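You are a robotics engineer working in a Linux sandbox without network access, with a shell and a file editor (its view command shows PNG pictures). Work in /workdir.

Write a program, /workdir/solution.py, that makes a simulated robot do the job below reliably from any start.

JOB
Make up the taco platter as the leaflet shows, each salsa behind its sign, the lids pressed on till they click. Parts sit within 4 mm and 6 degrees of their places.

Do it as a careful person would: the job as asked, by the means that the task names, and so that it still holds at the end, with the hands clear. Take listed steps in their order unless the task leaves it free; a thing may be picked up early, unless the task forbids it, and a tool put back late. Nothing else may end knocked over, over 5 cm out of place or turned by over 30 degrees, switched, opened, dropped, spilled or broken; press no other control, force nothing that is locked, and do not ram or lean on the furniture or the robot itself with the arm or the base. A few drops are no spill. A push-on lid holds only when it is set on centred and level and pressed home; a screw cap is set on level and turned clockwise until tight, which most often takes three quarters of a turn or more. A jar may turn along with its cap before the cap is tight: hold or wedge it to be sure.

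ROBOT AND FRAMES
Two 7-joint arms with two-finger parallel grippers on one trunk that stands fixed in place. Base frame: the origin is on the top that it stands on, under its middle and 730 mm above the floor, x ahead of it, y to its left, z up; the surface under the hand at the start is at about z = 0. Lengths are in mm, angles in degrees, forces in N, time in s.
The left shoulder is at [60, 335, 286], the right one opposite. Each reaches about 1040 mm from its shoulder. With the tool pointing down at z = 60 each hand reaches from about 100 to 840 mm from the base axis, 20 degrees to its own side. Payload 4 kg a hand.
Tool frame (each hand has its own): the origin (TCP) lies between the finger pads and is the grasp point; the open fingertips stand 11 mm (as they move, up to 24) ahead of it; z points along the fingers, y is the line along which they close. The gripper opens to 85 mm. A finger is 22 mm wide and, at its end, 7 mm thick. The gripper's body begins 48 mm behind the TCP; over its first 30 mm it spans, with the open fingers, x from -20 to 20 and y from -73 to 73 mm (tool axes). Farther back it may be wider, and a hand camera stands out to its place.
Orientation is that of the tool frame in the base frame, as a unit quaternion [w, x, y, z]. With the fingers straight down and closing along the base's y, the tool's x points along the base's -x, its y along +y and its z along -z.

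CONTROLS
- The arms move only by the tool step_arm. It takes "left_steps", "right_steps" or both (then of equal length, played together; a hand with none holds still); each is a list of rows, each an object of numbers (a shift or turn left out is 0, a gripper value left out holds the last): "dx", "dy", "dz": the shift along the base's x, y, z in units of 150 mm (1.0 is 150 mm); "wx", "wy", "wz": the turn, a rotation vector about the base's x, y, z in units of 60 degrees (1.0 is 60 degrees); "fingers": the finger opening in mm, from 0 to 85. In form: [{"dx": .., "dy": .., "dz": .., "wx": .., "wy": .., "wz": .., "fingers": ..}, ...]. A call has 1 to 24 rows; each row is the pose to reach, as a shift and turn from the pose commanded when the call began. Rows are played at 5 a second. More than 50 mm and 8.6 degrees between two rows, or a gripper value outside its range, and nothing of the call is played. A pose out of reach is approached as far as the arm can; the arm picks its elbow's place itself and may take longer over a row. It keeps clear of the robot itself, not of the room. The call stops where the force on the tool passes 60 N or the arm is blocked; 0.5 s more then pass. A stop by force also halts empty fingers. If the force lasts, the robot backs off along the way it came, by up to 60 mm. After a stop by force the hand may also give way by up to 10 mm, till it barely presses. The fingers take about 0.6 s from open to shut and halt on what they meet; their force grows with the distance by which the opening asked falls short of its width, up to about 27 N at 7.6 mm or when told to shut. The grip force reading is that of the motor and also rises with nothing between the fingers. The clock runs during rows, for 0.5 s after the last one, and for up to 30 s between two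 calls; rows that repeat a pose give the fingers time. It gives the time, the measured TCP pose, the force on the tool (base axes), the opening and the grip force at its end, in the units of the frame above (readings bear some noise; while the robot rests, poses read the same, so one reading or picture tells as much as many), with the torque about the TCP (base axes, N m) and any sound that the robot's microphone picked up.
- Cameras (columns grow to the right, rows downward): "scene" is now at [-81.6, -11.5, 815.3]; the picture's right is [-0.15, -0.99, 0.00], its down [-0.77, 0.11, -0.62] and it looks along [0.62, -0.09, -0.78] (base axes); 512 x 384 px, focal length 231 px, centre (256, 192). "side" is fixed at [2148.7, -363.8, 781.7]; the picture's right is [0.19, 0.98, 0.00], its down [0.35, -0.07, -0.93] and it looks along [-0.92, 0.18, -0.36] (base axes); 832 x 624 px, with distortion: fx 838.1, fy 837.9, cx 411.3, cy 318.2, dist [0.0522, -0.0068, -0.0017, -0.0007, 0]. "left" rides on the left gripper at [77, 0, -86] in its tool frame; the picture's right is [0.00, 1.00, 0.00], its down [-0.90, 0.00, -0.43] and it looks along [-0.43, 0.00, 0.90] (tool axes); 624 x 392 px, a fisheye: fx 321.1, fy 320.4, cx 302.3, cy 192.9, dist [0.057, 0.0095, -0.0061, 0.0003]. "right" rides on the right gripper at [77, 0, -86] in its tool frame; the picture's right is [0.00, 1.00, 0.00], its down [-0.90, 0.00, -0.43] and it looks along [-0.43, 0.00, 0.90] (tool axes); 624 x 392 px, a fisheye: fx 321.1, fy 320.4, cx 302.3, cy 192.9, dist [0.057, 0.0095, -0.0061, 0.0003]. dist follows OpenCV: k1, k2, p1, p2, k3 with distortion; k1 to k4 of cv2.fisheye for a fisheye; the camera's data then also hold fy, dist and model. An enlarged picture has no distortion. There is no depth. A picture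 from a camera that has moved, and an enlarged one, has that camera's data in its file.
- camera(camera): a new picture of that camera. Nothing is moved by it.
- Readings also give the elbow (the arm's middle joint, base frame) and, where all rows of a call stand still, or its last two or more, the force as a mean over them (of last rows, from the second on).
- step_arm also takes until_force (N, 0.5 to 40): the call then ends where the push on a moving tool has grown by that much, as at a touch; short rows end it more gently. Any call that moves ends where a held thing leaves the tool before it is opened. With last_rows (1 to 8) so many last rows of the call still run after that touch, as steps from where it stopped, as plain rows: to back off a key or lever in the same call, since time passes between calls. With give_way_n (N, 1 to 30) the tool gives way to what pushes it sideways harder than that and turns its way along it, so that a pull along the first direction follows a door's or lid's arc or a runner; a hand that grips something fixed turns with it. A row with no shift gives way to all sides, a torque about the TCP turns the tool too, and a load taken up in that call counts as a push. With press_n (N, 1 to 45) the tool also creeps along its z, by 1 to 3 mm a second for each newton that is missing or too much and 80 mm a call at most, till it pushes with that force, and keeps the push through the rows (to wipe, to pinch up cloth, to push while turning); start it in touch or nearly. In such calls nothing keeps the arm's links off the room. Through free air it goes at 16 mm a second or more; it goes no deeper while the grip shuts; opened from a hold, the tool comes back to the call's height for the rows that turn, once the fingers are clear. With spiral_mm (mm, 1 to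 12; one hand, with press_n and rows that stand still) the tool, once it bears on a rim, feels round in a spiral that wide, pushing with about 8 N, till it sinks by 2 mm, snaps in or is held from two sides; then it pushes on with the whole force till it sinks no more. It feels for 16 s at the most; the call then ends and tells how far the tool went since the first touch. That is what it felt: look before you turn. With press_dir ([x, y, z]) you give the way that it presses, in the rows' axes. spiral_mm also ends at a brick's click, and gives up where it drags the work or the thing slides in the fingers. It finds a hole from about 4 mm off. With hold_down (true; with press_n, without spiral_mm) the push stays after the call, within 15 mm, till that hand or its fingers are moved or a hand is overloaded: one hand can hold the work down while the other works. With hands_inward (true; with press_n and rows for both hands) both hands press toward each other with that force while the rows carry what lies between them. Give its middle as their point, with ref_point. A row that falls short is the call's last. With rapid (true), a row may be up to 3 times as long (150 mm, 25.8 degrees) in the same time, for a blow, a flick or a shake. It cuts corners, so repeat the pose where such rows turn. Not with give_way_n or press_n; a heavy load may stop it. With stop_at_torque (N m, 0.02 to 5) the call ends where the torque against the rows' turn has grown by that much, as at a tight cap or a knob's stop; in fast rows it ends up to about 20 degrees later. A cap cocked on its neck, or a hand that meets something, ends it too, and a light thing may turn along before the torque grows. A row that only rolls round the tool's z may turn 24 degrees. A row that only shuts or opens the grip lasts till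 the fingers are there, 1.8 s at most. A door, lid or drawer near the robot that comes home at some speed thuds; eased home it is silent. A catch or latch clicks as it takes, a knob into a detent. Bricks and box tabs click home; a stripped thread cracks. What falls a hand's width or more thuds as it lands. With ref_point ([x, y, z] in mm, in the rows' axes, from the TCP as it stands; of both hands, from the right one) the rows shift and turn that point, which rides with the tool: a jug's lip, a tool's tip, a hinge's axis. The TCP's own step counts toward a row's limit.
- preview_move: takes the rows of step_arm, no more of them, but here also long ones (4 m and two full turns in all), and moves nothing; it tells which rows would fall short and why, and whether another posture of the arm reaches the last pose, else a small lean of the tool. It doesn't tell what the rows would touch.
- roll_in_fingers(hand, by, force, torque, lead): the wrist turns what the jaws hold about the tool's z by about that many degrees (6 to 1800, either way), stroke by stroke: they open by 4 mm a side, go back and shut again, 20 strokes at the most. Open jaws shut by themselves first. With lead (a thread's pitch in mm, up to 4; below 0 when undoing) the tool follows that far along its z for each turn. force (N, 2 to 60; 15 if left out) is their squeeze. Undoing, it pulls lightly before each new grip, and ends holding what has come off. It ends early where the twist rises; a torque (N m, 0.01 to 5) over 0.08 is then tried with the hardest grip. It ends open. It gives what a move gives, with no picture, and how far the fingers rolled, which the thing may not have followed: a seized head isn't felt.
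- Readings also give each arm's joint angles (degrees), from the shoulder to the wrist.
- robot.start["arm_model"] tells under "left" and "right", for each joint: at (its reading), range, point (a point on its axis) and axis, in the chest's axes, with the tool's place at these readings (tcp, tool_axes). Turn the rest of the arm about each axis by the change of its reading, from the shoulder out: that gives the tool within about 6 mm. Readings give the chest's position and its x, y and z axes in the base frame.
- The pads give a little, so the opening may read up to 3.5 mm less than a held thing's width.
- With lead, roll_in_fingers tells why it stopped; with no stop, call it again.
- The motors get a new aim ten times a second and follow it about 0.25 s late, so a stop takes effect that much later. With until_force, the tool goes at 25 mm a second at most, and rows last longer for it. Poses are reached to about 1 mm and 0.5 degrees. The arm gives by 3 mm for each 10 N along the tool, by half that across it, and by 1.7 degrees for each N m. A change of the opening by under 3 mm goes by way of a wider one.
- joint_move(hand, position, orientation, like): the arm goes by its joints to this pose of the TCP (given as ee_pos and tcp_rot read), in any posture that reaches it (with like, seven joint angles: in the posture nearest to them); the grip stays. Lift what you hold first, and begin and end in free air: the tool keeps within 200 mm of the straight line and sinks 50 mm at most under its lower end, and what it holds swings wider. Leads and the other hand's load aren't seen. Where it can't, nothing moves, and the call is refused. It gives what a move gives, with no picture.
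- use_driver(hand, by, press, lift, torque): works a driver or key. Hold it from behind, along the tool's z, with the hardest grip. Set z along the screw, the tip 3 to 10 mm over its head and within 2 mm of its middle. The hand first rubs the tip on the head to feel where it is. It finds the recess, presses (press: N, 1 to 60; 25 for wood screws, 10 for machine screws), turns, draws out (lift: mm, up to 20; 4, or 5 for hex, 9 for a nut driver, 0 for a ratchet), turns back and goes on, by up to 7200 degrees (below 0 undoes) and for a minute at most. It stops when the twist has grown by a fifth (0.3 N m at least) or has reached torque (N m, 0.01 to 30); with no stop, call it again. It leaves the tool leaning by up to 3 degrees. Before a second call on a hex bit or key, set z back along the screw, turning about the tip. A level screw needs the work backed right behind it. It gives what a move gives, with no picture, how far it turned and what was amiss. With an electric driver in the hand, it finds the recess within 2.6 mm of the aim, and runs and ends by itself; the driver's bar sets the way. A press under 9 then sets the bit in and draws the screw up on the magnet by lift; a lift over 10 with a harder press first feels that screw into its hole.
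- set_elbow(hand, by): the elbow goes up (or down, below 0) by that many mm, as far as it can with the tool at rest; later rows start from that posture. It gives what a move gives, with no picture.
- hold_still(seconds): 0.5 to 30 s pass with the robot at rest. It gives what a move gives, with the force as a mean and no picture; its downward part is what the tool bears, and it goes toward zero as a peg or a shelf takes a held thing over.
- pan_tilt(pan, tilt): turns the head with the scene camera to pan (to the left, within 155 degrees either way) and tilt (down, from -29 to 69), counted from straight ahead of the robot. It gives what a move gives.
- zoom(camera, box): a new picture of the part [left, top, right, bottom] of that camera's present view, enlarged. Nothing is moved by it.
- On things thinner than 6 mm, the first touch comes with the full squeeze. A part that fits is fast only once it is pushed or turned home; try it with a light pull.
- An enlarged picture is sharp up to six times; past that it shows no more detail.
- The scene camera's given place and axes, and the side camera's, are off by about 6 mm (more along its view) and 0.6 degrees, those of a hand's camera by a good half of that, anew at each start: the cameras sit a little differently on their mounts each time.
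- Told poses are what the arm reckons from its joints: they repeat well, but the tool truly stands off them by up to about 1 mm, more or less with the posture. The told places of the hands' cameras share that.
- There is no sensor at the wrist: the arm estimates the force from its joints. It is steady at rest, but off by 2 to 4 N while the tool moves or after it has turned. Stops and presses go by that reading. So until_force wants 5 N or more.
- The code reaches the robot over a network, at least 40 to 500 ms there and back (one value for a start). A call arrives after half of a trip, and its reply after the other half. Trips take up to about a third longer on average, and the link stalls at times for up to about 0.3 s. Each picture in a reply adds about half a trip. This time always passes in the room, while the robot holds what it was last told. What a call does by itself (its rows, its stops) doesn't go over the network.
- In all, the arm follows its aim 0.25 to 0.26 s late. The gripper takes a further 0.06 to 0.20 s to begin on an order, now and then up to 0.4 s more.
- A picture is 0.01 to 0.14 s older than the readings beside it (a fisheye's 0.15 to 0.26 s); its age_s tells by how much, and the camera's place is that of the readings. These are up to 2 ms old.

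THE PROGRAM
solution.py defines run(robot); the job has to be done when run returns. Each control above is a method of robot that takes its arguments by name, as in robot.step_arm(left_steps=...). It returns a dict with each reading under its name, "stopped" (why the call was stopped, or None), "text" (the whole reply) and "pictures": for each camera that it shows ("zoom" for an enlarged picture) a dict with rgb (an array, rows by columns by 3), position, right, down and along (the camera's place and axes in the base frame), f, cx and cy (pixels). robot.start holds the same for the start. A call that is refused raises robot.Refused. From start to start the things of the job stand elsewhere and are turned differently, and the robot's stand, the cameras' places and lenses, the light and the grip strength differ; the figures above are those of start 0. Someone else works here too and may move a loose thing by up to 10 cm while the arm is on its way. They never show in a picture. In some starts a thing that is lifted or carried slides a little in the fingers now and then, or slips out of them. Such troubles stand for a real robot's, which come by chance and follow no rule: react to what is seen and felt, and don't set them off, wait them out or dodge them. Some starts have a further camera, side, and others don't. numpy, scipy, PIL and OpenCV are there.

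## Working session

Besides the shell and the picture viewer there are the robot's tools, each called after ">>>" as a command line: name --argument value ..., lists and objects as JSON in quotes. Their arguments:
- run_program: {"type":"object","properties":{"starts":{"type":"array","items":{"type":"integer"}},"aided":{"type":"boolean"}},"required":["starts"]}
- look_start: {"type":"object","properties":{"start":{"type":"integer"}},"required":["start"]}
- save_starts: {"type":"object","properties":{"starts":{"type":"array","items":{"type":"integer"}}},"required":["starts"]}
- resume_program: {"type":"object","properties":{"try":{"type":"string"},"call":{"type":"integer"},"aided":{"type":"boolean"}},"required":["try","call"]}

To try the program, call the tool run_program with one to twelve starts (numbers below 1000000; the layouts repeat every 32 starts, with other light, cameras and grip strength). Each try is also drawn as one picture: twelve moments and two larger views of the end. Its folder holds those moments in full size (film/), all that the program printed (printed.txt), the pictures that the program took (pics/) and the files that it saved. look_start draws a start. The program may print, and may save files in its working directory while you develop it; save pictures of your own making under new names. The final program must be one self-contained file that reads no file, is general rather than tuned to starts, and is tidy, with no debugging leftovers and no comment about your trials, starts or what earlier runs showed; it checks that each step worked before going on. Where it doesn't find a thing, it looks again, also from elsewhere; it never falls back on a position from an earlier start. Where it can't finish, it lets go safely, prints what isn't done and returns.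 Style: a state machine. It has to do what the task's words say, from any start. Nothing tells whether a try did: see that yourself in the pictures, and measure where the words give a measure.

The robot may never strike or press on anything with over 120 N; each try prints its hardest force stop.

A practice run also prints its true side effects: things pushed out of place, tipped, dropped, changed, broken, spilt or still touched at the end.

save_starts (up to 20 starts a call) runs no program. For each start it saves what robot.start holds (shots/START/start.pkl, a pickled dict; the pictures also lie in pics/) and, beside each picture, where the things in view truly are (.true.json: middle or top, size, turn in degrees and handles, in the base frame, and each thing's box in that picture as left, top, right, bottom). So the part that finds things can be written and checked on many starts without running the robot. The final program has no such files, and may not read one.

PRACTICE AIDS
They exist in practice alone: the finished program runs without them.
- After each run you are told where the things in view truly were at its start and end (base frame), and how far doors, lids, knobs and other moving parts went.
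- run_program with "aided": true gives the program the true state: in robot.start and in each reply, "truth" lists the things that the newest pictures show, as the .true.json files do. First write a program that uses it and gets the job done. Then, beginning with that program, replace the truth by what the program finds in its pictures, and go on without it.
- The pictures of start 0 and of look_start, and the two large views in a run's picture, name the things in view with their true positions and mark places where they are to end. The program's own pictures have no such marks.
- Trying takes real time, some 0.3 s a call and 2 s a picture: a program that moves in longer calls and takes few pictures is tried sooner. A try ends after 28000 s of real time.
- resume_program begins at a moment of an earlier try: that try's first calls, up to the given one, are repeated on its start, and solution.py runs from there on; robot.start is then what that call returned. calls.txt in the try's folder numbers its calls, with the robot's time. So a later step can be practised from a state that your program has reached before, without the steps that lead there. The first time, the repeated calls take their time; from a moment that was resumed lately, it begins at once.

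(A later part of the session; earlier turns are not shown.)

```bash
cd /workdir; python - <<'EOF'
import glob,numpy as np
R=[l.split() for f in glob.glob('runs/043_start*/signs.txt') for l in open(f)]
a=np.array([[float(r[0]),float(r[1]),float(r[2]),float(r[4]),float(r[5]),float(r[6])] for r in R])
for st in range(6):
    q=a[a[:,0]==st]; f=q[q[:,1]==0]
    print(st,('direct','grad47','grad46')[st//2],'press' if st%2 else '     ','n',len(q),'tipped %.2f'%(q[:,3]>3).mean(),'first n',len(f),'%.2f'%(f[:,3]>3).mean(),'Fz %.1f'%q[:,5].mean(),'dz %.1f'%q[:,4].mean(), [(int(l),int(k)) for l,k in q[q[:,3]>3][:,[2,1]]][:14])
EOF
head -12 runs/043_start19/printed.txt | cut -c1-200; cat runs/043_start19/signs.txt | head; grep -v -E "^  board|^    (rack|rail|taco|lime|lid|\w+ cup)" runs/043_start19/dbg.txt | sed -n 1,75p | cut -c1-170
```

```text
0 direct       n 32 tipped 0.44 first n 18 0.56 Fz 1.5 dz 0.0 [(11, 1), (5, 0), (16, 0), (5, 0), (-21, 0), (21, 3), (26, 0), (26, 0), (32, 0), (5, 0), (26, 0), (16, 2), (11, 0), (26, 4)]
1 direct press n 38 tipped 0.55 first n 17 0.65 Fz 2.4 dz -0.0 [(16, 0), (32, 1), (5, 0), (16, 2), (11, 1), (21, 0), (11, 0), (21, 6), (11, 0), (11, 0), (26, 4), (26, 2), (37, 1), (5, 0)]
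2 grad47       n 24 tipped 0.50 first n 14 0.36 Fz 1.3 dz 0.0 [(37, 3), (32, 2), (16, 1), (26, 4), (32, 0), (21, 1), (-37, 0), (32, 0), (5, 0), (16, 4), (-26, 0), (26, 1)]
3 grad47 press n 31 tipped 0.55 first n 15 0.60 Fz 2.7 dz -0.1 [(37, 2), (16, 0), (5, 0), (16, 1), (26, 0), (16, 1), (16, 0), (21, 1), (26, 0), (16, 0), (16, 1), (16, 1), (26, 1), (21, 0)]
4 grad46       n 22 tipped 0.50 first n 12 0.58 Fz 1.3 dz 0.0 [(32, 3), (21, 0), (16, 0), (16, 3), (26, 0), (11, 0), (16, 0), (16, 2), (16, 0), (21, 0), (11, 1)]
5 grad46 press n 31 tipped 0.68 first n 20 0.75 Fz 3.0 dz -0.0 [(-32, 1), (5, 0), (26, 2), (26, 0), (21, 0), (21, 1), (11, 0), (5, 0), (5, 0), (16, 6), (11, 0), (26, 0), (11, 0), (11, 0)]
red sign @ 179: Setback in PUT: the red sign does not go into its place.
red sign @ 212: Setback in TAKE: the fingers met something at the red sign.
red sign @ 223: Setback in TAKE: the fingers met something at the red sign.
red sign @ 234: Setback in TAKE: the fingers met something at the red sign.
red sign @ 244: Setback in TAKE: the fingers met something at the red sign.
red sign @ 256: Setback in TAKE: the fingers met something at the red sign.
red sign @ 268: Setback in TAKE: the fingers met something at the red sign.
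red sign @ 279: Setback in TAKE: the fingers met something at the red sign.
red sign @ 290: Setback in TAKE: the fingers met something at the red sign.
red sign @ 301: Setback in TAKE: the fingers met something at the red sign.
red sign @ 313: Setback in TAKE: the fingers met something at the red sign.
red sign @ 325: Setback in TAKE: the fingers met something at the red sign.
2 0 37 left 3 0.0 0.4 red
3 1 37 left 3 -0.1 1.9 red
0 2 37 left 3 0.0 0.4 red
2 3 37 left 7 0.0 2.1 red
3 0 37 left 0 -0.1 1.6 red
5 1 37 left 3 0.0 3.7 red
3 2 37 left 5 -0.1 2.6 red
SURVEY @ 0 t 0
  measure 46 taco [-1.8  1.3 -0.1  0.  -0.  -0.1] merit 0.60 | beef taco d=[ 4.6  3.1 -0.7] tilt 0.0/0
  measure 48 taco [-2.9  1.3 -0.2  0.1 -0.  -0.1] merit 0.59 | beef taco d=[ 4.5  3.1 -0.7] tilt 0.0/0
    red sign [600. 340.  34.] 0 | red salsa sign d=[-0.2 -0.4  0. ] tilt 0.0/0
    green sign [450. 340.  34.] 0 | green salsa sign d=[ 0.1 -0.3 -0. ] tilt 0.0/0
    orange sign [675. 340.  34.] 0 | orange salsa sign d=[0.  0.1 0. ] tilt 0.0/0
    white sign [525. 341.  34.] 0 | white salsa sign d=[-0.1  0.6  0. ] tilt 0.0/0
CHOOSE @ 48 t 101 red sign cpu 0.1
APPROACH @ 48 t 101
  measure 51 red sign [-0.1  1.  -0.1  0.   0.   0.3] merit 0.54 | red salsa sign d=[-0.2  0.7 -0.1] tilt 0.0/0
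  measure 54 red sign [ 0.1 -0.2 -0.   0.  -0.   0. ] merit 0.53 | red salsa sign d=[-0.2  0.5 -0.1] tilt 0.0/0
TAKE @ 54 t 123
  grip left lean 37.0 cost 9.5 0.0 0.0 9.0 9.0 red sign
  width 50.0 35.4
PUT @ 59 t 133
  load 62 [ 0.1 -0.  -0.   0.   0.1 -0. ] sup 0.95 | red salsa sign d=[0.1 0.  0.6] tilt 0.1/0
  place [ 0.2  0.3  0.1 -0.  -0.   0.4] [ 0.87 96.  ]
  load 67 [-0.  0. -0.  0. -0. -0.] sup 0.94 | red salsa sign d=[ 0.  -0.  -0.3] tilt 0.1/0
  place [ 0.1  0.4  0.1 -0.  -0.   0.4] [ 0.73 77.  ]
  seated [-0.  -0.3 -0.1] [0.3 0.  0.4] [-0.  -0.3 -0.1]  True
  measure 96 red sign [ 0.   0.5 -0.  -0.   5.7 -0. ] merit 0.52 | red salsa sign d=[ 0.2 -0.1 -0. ] tilt 5.7/7
CHOOSE @ 96 t 188 red sign cpu 0.0
APPROACH @ 96 t 188
  measure 99 red sign [ 9.2  2.8  0.9  0.  -5.7 -0.5] merit 0.53 | red salsa sign d=[ 7.2  2.3 -0. ] tilt 0.0/7
  measure 102 red sign [-9.2  0.   0.  -0.1 11.7  0.2] merit 0.41 | red salsa sign d=[ 2.4  2.4 -0.4] tilt 11.7/7
  measure 105 red sign [ 0.  -0.1 -0.   0.   0.  -0. ] merit 0.43 | red salsa sign d=[ 2.4  2.3 -0.5] tilt 11.7/7
TAKE @ 105 t 203
  grip right lean 16.0 cost 1.2 0.0 0.0 9.0 9.0 red sign
  width 50.4 36.1
PUT @ 111 t 213
  load 113 [ 4.5  0.2  5.9 -0.4  0.4 -0.5] sup 0.57 | red salsa sign d=[6.9 0.7 4.4] tilt 0.6/5
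  place [-3.8 -0.1  0.1 -0.  -0.  -0.3] [  0.26 146.  ]
  load 115 [ 0.7  0.2  1.8 -0.  -2.5 -0.3] sup 0.73 | red salsa sign d=[6.9 0.6 6.9] tilt 2.6/5
  place [-3.6 -0.1  0.1 -0.  -0.  -0.3] [ 0.32 87.  ]
  load 117 [-0.1  0.1  0.   0.1  0.  -0. ] sup 0.69 | red salsa sign d=[7.4 0.8 6.8] tilt 0.3/3
  place [-3.7 -0.2  0.2 -0.  -0.  -0.2] [ 0.35 90.  ]
  load 121 [ 0.  0.  0.  0.  0. -0.] sup 0.69 | red salsa sign d=[6.9 0.3 6.8] tilt 0.3/3
  place [-3.4 -1.   0.1 -0.  -0.  -0.2] [ 0.37 88.  ]
  load 124 [-0.3  0.1  0.7  0.3  0.9 -0. ] sup 0.67 | red salsa sign d=[7.4 0.9 7.6] tilt 0.6/3
  place [-3.7 -1.   0.1 -0.  -0.  -0.2] [ 0.35 92.  ]
  load 130 [-0.1  0.1 -0.   0.1  0.1 -0. ] sup 0.65 | red salsa sign d=[7.  1.3 7.2] tilt 0.3/4
  place [-3.5 -0.6  0.2 -0.  -0.  -0.1] [ 0.27 91.  ]
  load 132 [ 0.3 -0.  -0.   0.1 -0.2 -0. ] sup 0.68 | red salsa sign d=[7.4 0.3 7. ] tilt 0.4/4
  place [-3.7 -1.1  0.1  0.  -0.  -0.2] [ 0.39 88.  ]
  load 139 [ 0.2 -0.1 -0.   0.  -0.3 -0. ] sup 0.71 | red salsa sign d=[7.6 1.2 7.2] tilt 0.7/4
  place [-3.6 -0.1  0.1 -0.  -0.  -0.2] [ 0.32 92.  ]
  load 143 [-0.3  0.1  0.   0.   0.1 -0.1] sup 0.62 | red salsa sign d=[7.4 1.1 8. ] tilt 0.1/4
  place [-3.6 -0.2  0.1 -0.  -0.  -0.2] [ 0.29 90.  ]
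  load 148 [-0.2  0.1 -0.   0.1  0.3 -0.1] sup 0.64 | red salsa sign d=[7.2 0.9 7.6] tilt 0.1/4
  place [-3.7 -0.2  0.2 -0.  -0.  -0.3] [ 0.28 91.  ]
  load 153 [ 0.3 -0.1 -0.   0.  -0.2  0. ] sup 0.67 | red salsa sign d=[7.4 0.8 7.1] tilt 0.2/4
  place [-3.5 -0.7  0.1 -0.  -0.  -0.2] [ 0.41 86.  ]
  load 159 [ 0.1  0.  -0.   0.  -0.2  0. ] sup 0.70 | red salsa sign d=[7.8 0.5 7.1] tilt 0.3/4
  place [-3.3 -0.1  0.1 -0.  -0.  -0.2] [ 0.4 86. ]
  load 164 [-0.1  0.  -0.   0.   0.   0. ] sup 0.68 | red salsa sign d=[7.6 1.  7.8] tilt 0.4/3
  place [-3.2  0.1  0.1 -0.  -0.  -0.2] [ 0.36 90.  ]
  load 170 [-0.  0. -0.  0.  0. -0.] sup 0.68 | red salsa sign d=[7.4 0.8 6.9] tilt 0.3/4
  place [-3.4 -0.4  0.2 -0.  -0.  -0.3] [ 0.37 86.  ]
  load 175 [ 0.  0. -0.  0. -0.  0.] sup 0.69 | red salsa sign d=[7.5 0.3 7.6] tilt 0.4/4
  place [-3.3 -0.7  0.2 -0.  -0.  -0.2] [ 0.34 90.  ]
  SETBACK the red sign does not go into its place
RECOVER @ 179 t 288
SEARCH @ 203 t 333
  measure 205 red sign [-37.7   4.6   0.2   0.3  72.9  -0.3] merit 0.29 | red salsa sign d=[ 4.3  3.5 -1.3] tilt 72.9/72
    red sign [ 697. -181.   35.] 73 | red salsa sign d=[ 4.3  3.5 -1.3] tilt 72.9/72
CHOOSE @ 205 t 335 red sign cpu 1.5
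APPROACH @ 205 t 335
  measure 207 red sign [ 0.3 -0.7 -0.  -0.   0.2 -0. ] merit 0.38 | red salsa sign d=[ 4.5  2.8 -1.3] tilt 16.9/72
  measure 210 red sign [ 0.1  0.3  0.   0.1 -1.1  0. ] merit 0.42 | red salsa sign d=[ 4.6  3.1 -1.2] tilt 17.9/72
TAKE @ 210 t 344
  grip right lean -10.0 cost 16.7 0.0 0.0 9.0 7.0 red sign
  width 67.6 0.1
  SETBACK the fingers met something at the red sign
RECOVER @ 212 t 350
SEARCH @ 213 t 352
```

```bash
cd /workdir && ls && wc -l src/*.py && cat build.py && cat src/f_survey.py
```

```text
build.py
c1.py
c2.py
c3.py
c4.py
ck.py
cmp.py
devlib.py
devworld.py
e1.py
e2.py
e3.py
ed1.py
ed2.py
ed3.py
ed4.py
edit.py
final_034.py
g1.py
g2.py
g3.py
g4.py
g5.py
g6.py
g7.py
geofit.py
harness.py
l1.py
l2.py
l3.py
lk.py
m1.py
m2.py
mem.py
montage.py
p1.py
p2.py
p3.py
par_board.pkl
pics
probe_lib.py
q1.py
q2.py
q3.py
q4.py
q5.py
q6.py
q7.py
q8.py
q9.py
runs
s1.py
s2.py
s3.py
s4.py
s5.py
scen
sg.py
sh.py
sh2.py
shots
sl.py
solution.py
src
src_021
src_023
src_029
src_033
src_034
src_039
src_040
st1.py
st2.py
st3.py
start0
t_cal.py
t_drop.py
t_fine.py
t_jm.py
t_job.py
t_job2.py
t_lid.py
t_odd.py
t_place.py
t_rel.py
t_roll.py
t_settle.py
t_sign.py
t_stop.py
t_survey.py
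v1.py
view
w1.py
    94 src/a_geom.py
   417 src/b_vision.py
   354 src/c_parts.py
   269 src/d_arm.py
   349 src/e_world.py
   152 src/f_survey.py
   212 src/g_grips.py
   271 src/h_porter.py
   271 src/i_job.py
  2389 total
import sys,glob
mods=sys.argv[1:] or sorted(glob.glob('src/[a-z]_*.py'))
out=''.join(open(f).read() for f in sorted(glob.glob('src/[a-z]_*.py')))
for f in sys.argv[1:]: out+='\n\n'+open(f).read()
open('solution.py','w').write(out)
compile(out,'solution.py','exec'); print(len(out.splitlines()),'lines')


# ---------------------------------------------------------------- getting to know the bench

KIT = [(RACK, 1), (RAIL, 1), (TACO, 3), (LIME, 2), (LID, 4)] + [(kind, 1) for kind in (*CUPS.values(), *SIGNS.values())]
SURVEY_YAWS = ((-20, 0, 20), (-80, -60, 60, 80), (-130, -110, 110, 130))


class Scout:
    """Moves the hand cameras about to calibrate them and to find things."""

    def __init__(self, rig):
        self.rig = rig
        self.world = None
        self.order = None
        self.working = None
        self.calibrated = []
        self.misses = 0

    def find_bench(self):
        shot = Shot(self.rig.robot.start["pictures"]["scene"])
        for hand in self.rig.hands.values():
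            hand.move(shifted(hand.tool, max(0.0, 335 - hand.tool[2, 3]) * Z), fingers=85)
        board = find_board([shot])
        for pan in (0, 20, -20):
            if board is None:
                self.rig.call("pan_tilt", pan=pan, tilt=50)
                shots = [Shot(self.rig.call("camera", camera="scene")["pictures"]["scene"])]
                board = find_board(shots + [hand.look() for hand in self.rig.hands.values()])
        if board is None:
            raise Setback("the serving board is not in sight")
        self.world = World(board)

    def park(self, hand):
        self.world.travel(hand, frame((470, hand.outward * 372, 335), aimed(0.0)), fingers=85)

    def back_off(self):
        """Takes the working hand up out of trouble and parks it."""
        hand = self.working
        hand.play(hand.through([shifted(hand.tool, np.clip(260 - hand.tool[2, 3], 1, 80) * Z)], 20.0))
        self.park(hand)

    def engage(self, hand):
        """Makes room for a hand by parking the other."""
        if self.working is not hand:
            self.park(next(other for other in self.rig.hands.values() if other is not hand))
            self.working = hand

    def calibrate(self, hand):
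        """Finds how the camera truly sits on the hand, from views of the board all round."""
        self.engage(hand)
        world, out, shots = self.world, hand.outward, []
        for x, y, yaw, lean in ((-120, 150, -135, 0), (-70, -10, -75, 0), (-140, -40, -10, 18), (-90, 190, 55, 0)):
            pose = frame(world.on_bench(x, out * y, 245), aimed(out * yaw, lean))
            while hand.strain(pose) > 0.5 and np.linalg.norm(pose[:2, 3] - hand.shoulder[:2]) > 450:
                pose = shifted(pose, -10 * heading(hand.bearing(pose)))
            world.travel(hand, pose, fingers=85)
            shots.append(hand.look(carry(world.board, box_corners((-115, 115), (-175, 175), (0,)))))
        greys = [grey for grey in (balance(shot, world) for shot in shots) if grey is not None]
        if greys:
            hand.gains = hand.gains * 128 / np.median(greys, axis=0)
        for shot in shots:
            plan = Plan(shot, world.board[:3, 3], 220.0, BOARD_TOP)
            yaw = azimuth(world.board[:3, 0])
            for _, _, start in itertools.islice(plan.search(BOARD, [spin(yaw + k) for k in range(-4, 5)], 30), 1):
                board = fit(BOARD, shots, start, (8, 8, 0.1, 0.02, 0.02, 2), (8, 6, 5, 4, 3, 2, 2, 1.2, 1, 0.8),
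                            mount_spread=(3, 3, 3, 0.4, 0.4, 0.4))
                if edge_support(BOARD, shots, board)[0] > 0.5:
                    return self.agree(hand, frame(np.r_[board[:2, 3], BOARD_TOP], turn(Z, azimuth(board[:3, 0]))))
                hand.mount[:] = np.eye(4)
        raise Setback(f"the {hand.side} camera could not make out the board")

    def agree(self, hand, board):
        """Takes the board as the first hand finds it, and shifts the second hand's readings to match."""
        if self.calibrated:
            hand.offset = self.world.board[:3, 3] - board[:3, 3]
            hand.aim = shifted(hand.aim, hand.offset)
            board = stepped(board, step_between(board, self.world.board) * (1, 1, 1, 0.5, 0.5, 0.5))
        self.world.board = board
        self.calibrated.append(hand)

    def read_leaflet(self, hand):
        self.engage(hand)
        for x, y in ((-160, 0), (-130, 70), (-130, -70), (-100, 0)):
            self.world.travel(hand, frame(self.world.on_bench(x, y, 250), aimed(0.0, -8.0)), fingers=85)
            found = find_leaflet(hand.look(), self.world)
            if found:
                self.world.leaflet, self.order = found
                return
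        raise Setback("the leaflet could not be read")

    def view_area(self, centre, half, distance, yaws=None):
        hand = self.rig.hands["left" if centre[1] > self.world.board[1, 3] else "right"]
        self.engage(hand)
        self.world.travel(hand, self.world.vantage(hand, centre, distance, yaws), fingers=85)
        return hand.look(centre + box_corners((-half[0], half[0]), (-half[1], half[1]), (0,)))

    def missing(self, kind):
        return dict(KIT)[kind] - sum(thing.kind is kind for thing in self.world.things)

    def enter(self, plans, upset, witnesses=()):
        """Adds the missing things that the plans show, and that the witnesses' pictures bear out."""
        world = self.world
        for kind in [kind for kind, _ in KIT if self.missing(kind)]:
            found = detect(kind, plans, world, self.missing(kind), world.solids(), upset)
            if witnesses:
                found = [settle(kind, [world.masked(shot) for shot in witnesses], pose, world) for _, pose in found[:6]]
            things = [(merit, Thing(kind, kind.turned_like(pose, world.board))) for merit, pose in found if merit > 0]
            looks = self.missing(kind) + 2
            for merit, thing in sorted(things, key=lambda option: self.doubt(option[1]) - option[0]):
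                if self.missing(kind) and world.vacant(thing, world.solids()):
                    sure = merit - self.doubt(thing) > 0.2
                    looks -= not sure
                    if sure or looks >= 0 and self.confirm(thing) and world.vacant(thing, world.solids()):
                        world.things.append(thing)

    def confirm(self, thing):
        """Whether a closer look bears out a thing that was seen only faintly; each vain search lowers the bar."""
        try:
            shot = self.view_area(thing.middle, np.full(2, thing.kind.radius + 25), 215 + 0.6 * thing.kind.radius)
            if measure(thing, [shot], self.world) > 0.12 - 0.04 * self.misses:
                return True
        except Setback as setback:
            print(f"Second look: {setback}.")
        self.world.doubts.append(thing.middle)
        return False

    def doubt(self, thing):
        return 0.15 * sum(np.linalg.norm(thing.middle - point) < 30 for point in self.world.doubts)

    def take_stock(self, yaws, upset=False):
        """Looks over the bench for whatever is missing, which may have been `upset` by a fall."""
        centres = [self.world.on_bench(x, y, MAT_TOP) for x, y in AREAS]
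        shots = [self.view_area(centre, AREA_HALF, 400.0, yaws) for centre in centres]
        self.enter([Plan(shot, centre, AREA_HALF + 60, MAT_TOP / 2) for shot, centre in zip(shots, centres)], upset)

    def look_round(self, point):
        """Looks from two sides for whatever is missing near a point, on the bench or on top of other things."""
        centre, half = np.r_[point[:2], MAT_TOP], np.full(2, 165.0)
        shots = [self.view_area(centre, half, 330.0)]
        yaw = lean_and_yaw(shots[0].tool[:3, :3])[1]
        shots.append(self.view_area(centre, half, 330.0, yaw + np.array([-100, -80, -60, 60, 80, 100])))
        self.enter([Plan(shot, centre, half + 40, level) for shot in shots for level in (6.0, 34.0, 62.0)], True, shots)

    def clutter(self, side):
        """Points, as balls, where the mat on one side of the board does not look bare."""
        centre, half = self.world.on_bench(-60, side * 240, MAT_TOP), np.array([200.0, 250.0])
        plan = Plan(self.view_area(centre, half, 430.0, (-20, 0, 20)), centre, half, MAT_TOP)
        rough = (plan.strength((0, 0, 0)).max(0) > 0.45) | (plan.pooled(~plan.seen) > 0)
        rough[[0, -1]] = rough[:, [0, -1]] = True
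        points = plan.low + np.argwhere(rough) * plan.CELL
        return np.column_stack([points, np.full(len(points), MAT_TOP + 18), np.zeros(len(points))])
```

```bash
cd /workdir && head -c 3000 runs/043_start19/dbg.txt; echo; grep -h "^.*board" runs/04[0-3]_*/dbg.txt | head -60 | cut -c1-260
```

```text
SURVEY @ 0 t 0
  measure 46 taco [-1.8  1.3 -0.1  0.  -0.  -0.1] merit 0.60 | beef taco d=[ 4.6  3.1 -0.7] tilt 0.0/0
  measure 48 taco [-2.9  1.3 -0.2  0.1 -0.  -0.1] merit 0.59 | beef taco d=[ 4.5  3.1 -0.7] tilt 0.0/0
  board [615.5 -74.5  28. ] ['red', 'green', 'orange', 'white'] [array([-3.2, -3.2, -5.6]), array([-0.1, -1.6,  5.3])] [ 2.5  -0.08  0.  ]
    rack [ 410. -488.   27.] 0 | steel taco rack d=[ 5.1  2.1 -1.1] tilt 0.0/0
    rail [430. -75.  19.] 0 | black salsa rail d=[-0.   0.5 -0. ] tilt 0.2/0
    taco [ 661. -473.   38.] 0 | beef taco d=[ 5.6  2.  -0.5] tilt 0.1/0
    taco [ 660. -392.   37.] 0 | beef taco d=[ 4.6  3.1 -0.7] tilt 0.0/0
    taco [ 660. -312.   37.] 0 | beef taco d=[ 4.5  3.1 -0.7] tilt 0.0/0
    lime [ 529. -354.   24.] 0 | lime half d=[ 6.9  0.7 -0. ] tilt 0.0/0
    lime [ 626. -548.   17.] 28 | lime half d=[4.8 3.  1.1] tilt 28.5/27
    lid [426. 161.  18.] 0 
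    lid [515. 248.  18.] 0 
    lid [515. 160.  18.] 0 
    lid [427. 248.  18.] 0 
    red cup [588. 441.  21.] 0 | red salsa cup d=[-0.4  1.  -0. ] tilt 0.0/0
    green cup [696. 164.  33.] 0 | green salsa cup d=[6.4 4.2 0. ] tilt 0.1/0
    orange cup [395. 378.  33.] 0 | orange salsa cup d=[-0.7  0.1 -0.1] tilt 0.0/0
    white cup [705. 420.  21.] 0 | white salsa cup d=[-0.3  1.   0. ] tilt 0.1/0
    red sign [600. 340.  34.] 0 | red salsa sign d=[-0.2 -0.4  0. ] tilt 0.0/0
    green sign [450. 340.  34.] 0 | green salsa sign d=[ 0.1 -0.3 -0. ] tilt 0.0/0
    orange sign [675. 340.  34.] 0 | orange salsa sign d=[0.  0.1 0. ] tilt 0.0/0
    white sign [525. 341.  34.] 0 | white salsa sign d=[-0.1  0.6  0. ] tilt 0.0/0
CHOOSE @ 48 t 101 red sign cpu 0.1
APPROACH @ 48 t 101
  measure 51 red sign [-0.1  1.  -0.1  0.   0.   0.3] merit 0.54 | red salsa sign d=[-0.2  0.7 -0.1] tilt 0.0/0
  measure 54 red sign [ 0.1 -0.2 -0.   0.  -0.   0. ] merit 0.53 | red salsa sign d=[-0.2  0.5 -0.1] tilt 0.0/0
TAKE @ 54 t 123
  grip left lean 37.0 cost 9.5 0.0 0.0 9.0 9.0 red sign
  width 50.0 35.4
PUT @ 59 t 133
  load 62 [ 0.1 -0.  -0.   0.   0.1 -0. ] sup 0.95 | red salsa sign d=[0.1 0.  0.6] tilt 0.1/0
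  place [ 0.2  0.3  0.1 -0.  -0.   0.4] [ 0.87 96.  ]
  load 67 [-0.  0. -0.  0. -0. -0.] sup 0.94 | red salsa sign d=[ 0.  -0.  -0.3] tilt 0.1/0
  place [ 0.1  0.4  0.1 -0.  -0.   0.4] [ 0.73 77.  ]
  seated [-0.  -0.3 -0.1] [0.3 0.  0.4] [-0.  -0.3 -0.1]  True
  measure 96 red sign [ 0.   0.5 -0.  -0.   5.7 -0. ] merit 0.52 | red salsa sign d=[ 0.2 -0.1 -0. ] tilt 5.7/7
CHOOSE @ 96 t 188 red sign cpu 0.0
APPROACH @ 96 t 188
  measure 99 red sign [ 9.2  2.8  0.9  0.  -5.7 -0.5] merit 0.53 | red salsa sign d=[ 7.2  2.3 -0. ] tilt 0.0/7
  measure 102 red sign [-9.2  0.   0.  -0.1 11.7  0.2] merit 0.41 | red salsa sign d=[ 2.4  2.4 -0.4] tilt 11.7/7
  measure 105 red sign [ 0.  -0.1 -0.   0.   0.  -0. ] merit 0.43 | red salsa sign d=[ 2.4  2.3 -0.5] tilt 11.7/7
TAKE @ 105 t 203
  grip right lean 16.0 cost 1.2 0.0 0.0 9.0 9.0 red sign
  width 50.4 36.1
PUT @ 111 t 213
  lo
  board [565. -75.  28.] ['red', 'green', 'orange', 'white'] [array([ 4.3, -0.4,  1.1]), array([ 2.8, -0. , -9.1])] [-0.15 -0.71  0.  ]
  board [565. -75.  28.] ['red', 'green', 'orange', 'white'] [array([ 4.3, -0.4,  1.1]), array([ 2.8, -0. , -9.1])] [-0.15 -0.71  0.  ]
  board [565. -75.  28.] ['red', 'green', 'orange', 'white'] [array([ 4.3, -0.4,  1.1]), array([ 2.8, -0. , -9.1])] [-0.15 -0.71  0.  ]
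  board [565. -75.  28.] ['red', 'green', 'orange', 'white'] [array([ 4.3, -0.4,  1.1]), array([ 2.8, -0. , -9.1])] [-0.15 -0.71  0.  ]
  board [565. -75.  28.] ['red', 'green', 'orange', 'white'] [array([ 4.3, -0.4,  1.1]), array([ 2.8, -0. , -9.1])] [-0.15 -0.71  0.  ]
  board [565. -75.  28.] ['red', 'green', 'orange', 'white'] [array([ 4.3, -0.4,  1.1]), array([ 2.8, -0. , -9.1])] [-0.15 -0.71  0.  ]
  board [565. -75.  28.] ['red', 'green', 'orange', 'white'] [array([ 4.3, -0.4,  1.1]), array([ 2.8, -0. , -9.1])] [-0.15 -0.71  0.  ]
  board [565. -75.  28.] ['red', 'green', 'orange', 'white'] [array([ 4.3, -0.4,  1.1]), array([ 2.8, -0. , -9.1])] [-0.15 -0.71  0.  ]
  board [565. -75.  28.] ['red', 'green', 'orange', 'white'] [array([ 4.3, -0.4,  1.1]), array([ 2.8, -0. , -9.1])] [-0.15 -0.71  0.  ]
  board [565. -75.  28.] ['red', 'green', 'orange', 'white'] [array([ 4.3, -0.4,  1.1]), array([ 2.8, -0. , -9.1])] [-0.15 -0.71  0.  ]
  board [565. -75.  28.] ['red', 'green', 'orange', 'white'] [array([ 4.3, -0.4,  1.1]), array([ 2.8, -0. , -9.1])] [-0.15 -0.71  0.  ]
  board [565. -75.  28.] ['red', 'green', 'orange', 'white'] [array([ 4.3, -0.4,  1.1]), array([ 2.8, -0. , -9.1])] [-0.15 -0.71  0.  ]
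  board [565. -75.  28.] ['red', 'green', 'orange', 'white'] [array([ 4.3, -0.4,  1.1]), array([ 2.8, -0. , -9.1])] [-0.15 -0.71  0.  ]
  board [565. -75.  28.] ['red', 'green', 'orange', 'white'] [array([ 4.3, -0.4,  1.1]), array([ 2.8, -0. , -9.1])] [-0.15 -0.71  0.  ]
  board [565. -75.  28.] ['red', 'green', 'orange', 'white'] [array([ 4.3, -0.4,  1.1]), array([ 2.8, -0. , -9.1])] [-0.15 -0.71  0.  ]
  board [564.9 -25.2  28. ] ['red', 'green', 'orange', 'white'] [array([ 3. , -1.7,  0.1]), array([4.6, 2.6, 3.2])] [-0.3   0.03  0.  ]
  board [564.9 -25.2  28. ] ['red', 'green', 'orange', 'white'] [array([ 3. , -1.7,  0.1]), array([4.6, 2.6, 3.2])] [-0.3   0.03  0.  ]
  board [564.9 -25.2  28. ] ['red', 'green', 'orange', 'white'] [array([ 3. , -1.7,  0.1]), array([4.6, 2.6, 3.2])] [-0.3   0.03  0.  ]
  board [564.9 -25.2  28. ] ['red', 'green', 'orange', 'white'] [array([ 3. , -1.7,  0.1]), array([4.6, 2.6, 3.2])] [-0.3   0.03  0.  ]
  board [564.9 -25.2  28. ] ['red', 'green', 'orange', 'white'] [array([ 3. , -1.7,  0.1]), array([4.6, 2.6, 3.2])] [-0.3   0.03  0.  ]
  board [564.9 -25.2  28. ] ['red', 'green', 'orange', 'white'] [array([ 3. , -1.7,  0.1]), array([4.6, 2.6, 3.2])] [-0.3   0.03  0.  ]
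  board [564.9 -25.2  28. ] ['red', 'green', 'orange', 'white'] [array([ 3. , -1.7,  0.1]), array([4.6, 2.6, 3.2])] [-0.3   0.03  0.  ]
  board [564.9 -25.2  28. ] ['red', 'green', 'orange', 'white'] [array([ 3. , -1.7,  0.1]), array([4.6, 2.6, 3.2])] [-0.3   0.03  0.  ]
  board [564.9 -25.2  28. ] ['red', 'green', 'orange', 'white'] [array([ 3. , -1.7,  0.1]), array([4.6, 2.6, 3.2])] [-0.3   0.03  0.  ]
  board [564.9 -25.2  28. ] ['red', 'green', 'orange', 'white'] [array([ 3. , -1.7,  0.1]), array([4.6, 2.6, 3.2])] [-0.3   0.03  0.  ]
  board [564.9 -25.2  28. ] ['red', 'green', 'orange', 'white'] [array([ 3. , -1.7,  0.1]), array([4.6, 2.6, 3.2])] [-0.3   0.03  0.  ]
  board [564.9 -25.2  28. ] ['red', 'green', 'orange', 'white'] [array([ 3. , -1.7,  0.1]), array([4.6, 2.6, 3.2])] [-0.3   0.03  0.  ]
  board [564.9 -25.2  28. ] ['red', 'green', 'orange', 'white'] [array([ 3. , -1.7,  0.1]), array([4.6, 2.6, 3.2])] [-0.3   0.03  0.  ]
  board [564.9 -25.2  28. ] ['red', 'green', 'orange', 'white'] [array([ 3. , -1.7,  0.1]), array([4.6, 2.6, 3.2])] [-0.3   0.03  0.  ]
  board [564.9 -25.2  28. ] ['red', 'green', 'orange', 'white'] [array([ 3. , -1.7,  0.1]), array([4.6, 2.6, 3.2])] [-0.3   0.03  0.  ]
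  load 420 [-1.   0.  -1.2  0.  -0.1  0. ] sup 0.48 | serving board d=[-164.8   31.9  154.1] tilt 97.6/0
  board [564.9 -25.2  28. ] ['red', 'green', 'orange', 'white'] [array([ 3. , -1.7,  0.1]), array([4.6, 2.6, 3.2])] [-0.3   0.03  0.  ]
  board [564.9 -25.2  28. ] ['red', 'green', 'orange', 'white'] [array([ 3. , -1.7,  0.1]), array([4.6, 2.6, 3.2])] [-0.3   0.03  0.  ]
  board [564.9 -25.2  28. ] ['red', 'green', 'orange', 'white'] [array([ 3. , -1.7,  0.1]), array([4.6, 2.6, 3.2])] [-0.3   0.03  0.  ]
  board [564.4 -24.9  28. ] ['red', 'green', 'orange', 'white'] [array([-0.4,  0.8, -1.3]), array([0.6, 1.4, 0.5])] [-1.15  0.92  0.  ]
  board [564.4 -24.9  28. ] ['red', 'green', 'orange', 'white'] [array([-0.4,  0.8, -1.3]), array([0.6, 1.4, 0.5])] [-1.15  0.92  0.  ]
  board [564.4 -24.9  28. ] ['red', 'green', 'orange', 'white'] [array([-0.4,  0.8, -1.3]), array([0.6, 1.4, 0.5])] [-1.15  0.92  0.  ]
  board [564.4 -24.9  28. ] ['red', 'green', 'orange', 'white'] [array([-0.4,  0.8, -1.3]), array([0.6, 1.4, 0.5])] [-1.15  0.92  0.  ]
  board [564.4 -24.9  28. ] ['red', 'green', 'orange', 'white'] [array([-0.4,  0.8, -1.3]), array([0.6, 1.4, 0.5])] [-1.15  0.92  0.  ]
  board [564.4 -24.9  28. ] ['red', 'green', 'orange', 'white'] [array([-0.4,  0.8, -1.3]), array([0.6, 1.4, 0.5])] [-1.15  0.92  0.  ]
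  board [564.4 -24.9  28. ] ['red', 'green', 'orange', 'white'] [array([-0.4,  0.8, -1.3]), array([0.6, 1.4, 0.5])] [-1.15  0.92  0.  ]
  board [564.4 -24.9  28. ] ['red', 'green', 'orange', 'white'] [array([-0.4,  0.8, -1.3]), array([0.6, 1.4, 0.5])] [-1.15  0.92  0.  ]
  board [564.4 -24.9  28. ] ['red', 'green', 'orange', 'white'] [array([-0.4,  0.8, -1.3]), array([0.6, 1.4, 0.5])] [-1.15  0.92  0.  ]
  board [564.4 -24.9  28. ] ['red', 'green', 'orange', 'white'] [array([-0.4,  0.8, -1.3]), array([0.6, 1.4, 0.5])] [-1.15  0.92  0.  ]
  board [572.9 -17.3  28. ] ['red', 'green', 'orange', 'white'] [array([-1.7,  1.6, -0.7]), array([-2. , -0.9,  3.6])] [-0.31 -1.96  0.  ]
  board [572.9 -17.3  28. ] ['red', 'green', 'orange', 'white'] [array([-1.7,  1.6, -0.7]), array([-2. , -0.9,  3.6])] [-0.31 -1.96  0.  ]
  board [572.9 -17.3  28. ] ['red', 'green', 'orange', 'white'] [array([-1.7,  1.6, -0.7]), array([-2. , -0.9,  3.6])] [-0.31 -1.96  0.  ]
  board [572.9 -17.3  28. ] ['red', 'green', 'orange', 'white'] [array([-1.7,  1.6, -0.7]), array([-2. , -0.9,  3.6])] [-0.31 -1.96  0.  ]
  board [572.9 -17.3  28. ] ['red', 'green', 'orange', 'white'] [array([-1.7,  1.6, -0.7]), array([-2. , -0.9,  3.6])] [-0.31 -1.96  0.  ]
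  board [572.9 -17.3  28. ] ['red', 'green', 'orange', 'white'] [array([-1.7,  1.6, -0.7]), array([-2. , -0.9,  3.6])] [-0.31 -1.96  0.  ]
  board [572.9 -17.3  28. ] ['red', 'green', 'orange', 'white'] [array([-1.7,  1.6, -0.7]), array([-2. , -0.9,  3.6])] [-0.31 -1.96  0.  ]
  board [572.9 -17.3  28. ] ['red', 'green', 'orange', 'white'] [array([-1.7,  1.6, -0.7]), array([-2. , -0.9,  3.6])] [-0.31 -1.96  0.  ]
  board [572.9 -17.3  28. ] ['red', 'green', 'orange', 'white'] [array([-1.7,  1.6, -0.7]), array([-2. , -0.9,  3.6])] [-0.31 -1.96  0.  ]
  board [572.9 -17.3  28. ] ['red', 'green', 'orange', 'white'] [array([-1.7,  1.6, -0.7]), array([-2. , -0.9,  3.6])] [-0.31 -1.96  0.  ]
  board [572.9 -17.3  28. ] ['red', 'green', 'orange', 'white'] [array([-1.7,  1.6, -0.7]), array([-2. , -0.9,  3.6])] [-0.31 -1.96  0.  ]
  board [572.9 -17.3  28. ] ['red', 'green', 'orange', 'white'] [array([-1.7,  1.6, -0.7]), array([-2. , -0.9,  3.6])] [-0.31 -1.96  0.  ]
  board [572.9 -17.3  28. ] ['red', 'green', 'orange', 'white'] [array([-1.7,  1.6, -0.7]), array([-2. , -0.9,  3.6])] [-0.31 -1.96  0.  ]
  board [572.9 -17.3  28. ] ['red', 'green', 'orange', 'white'] [array([-1.7,  1.6, -0.7]), array([-2. , -0.9,  3.6])] [-0.31 -1.96  0.  ]
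  board [572.9 -17.3  28. ] ['red', 'green', 'orange', 'white'] [array([-1.7,  1.6, -0.7]), array([-2. , -0.9,  3.6])] [-0.31 -1.96  0.  ]
  board [572.9 -17.3  28. ] ['red', 'green', 'orange', 'white'] [array([-1.7,  1.6, -0.7]), array([-2. , -0.9,  3.6])] [-0.31 -1.96  0.  ]
```

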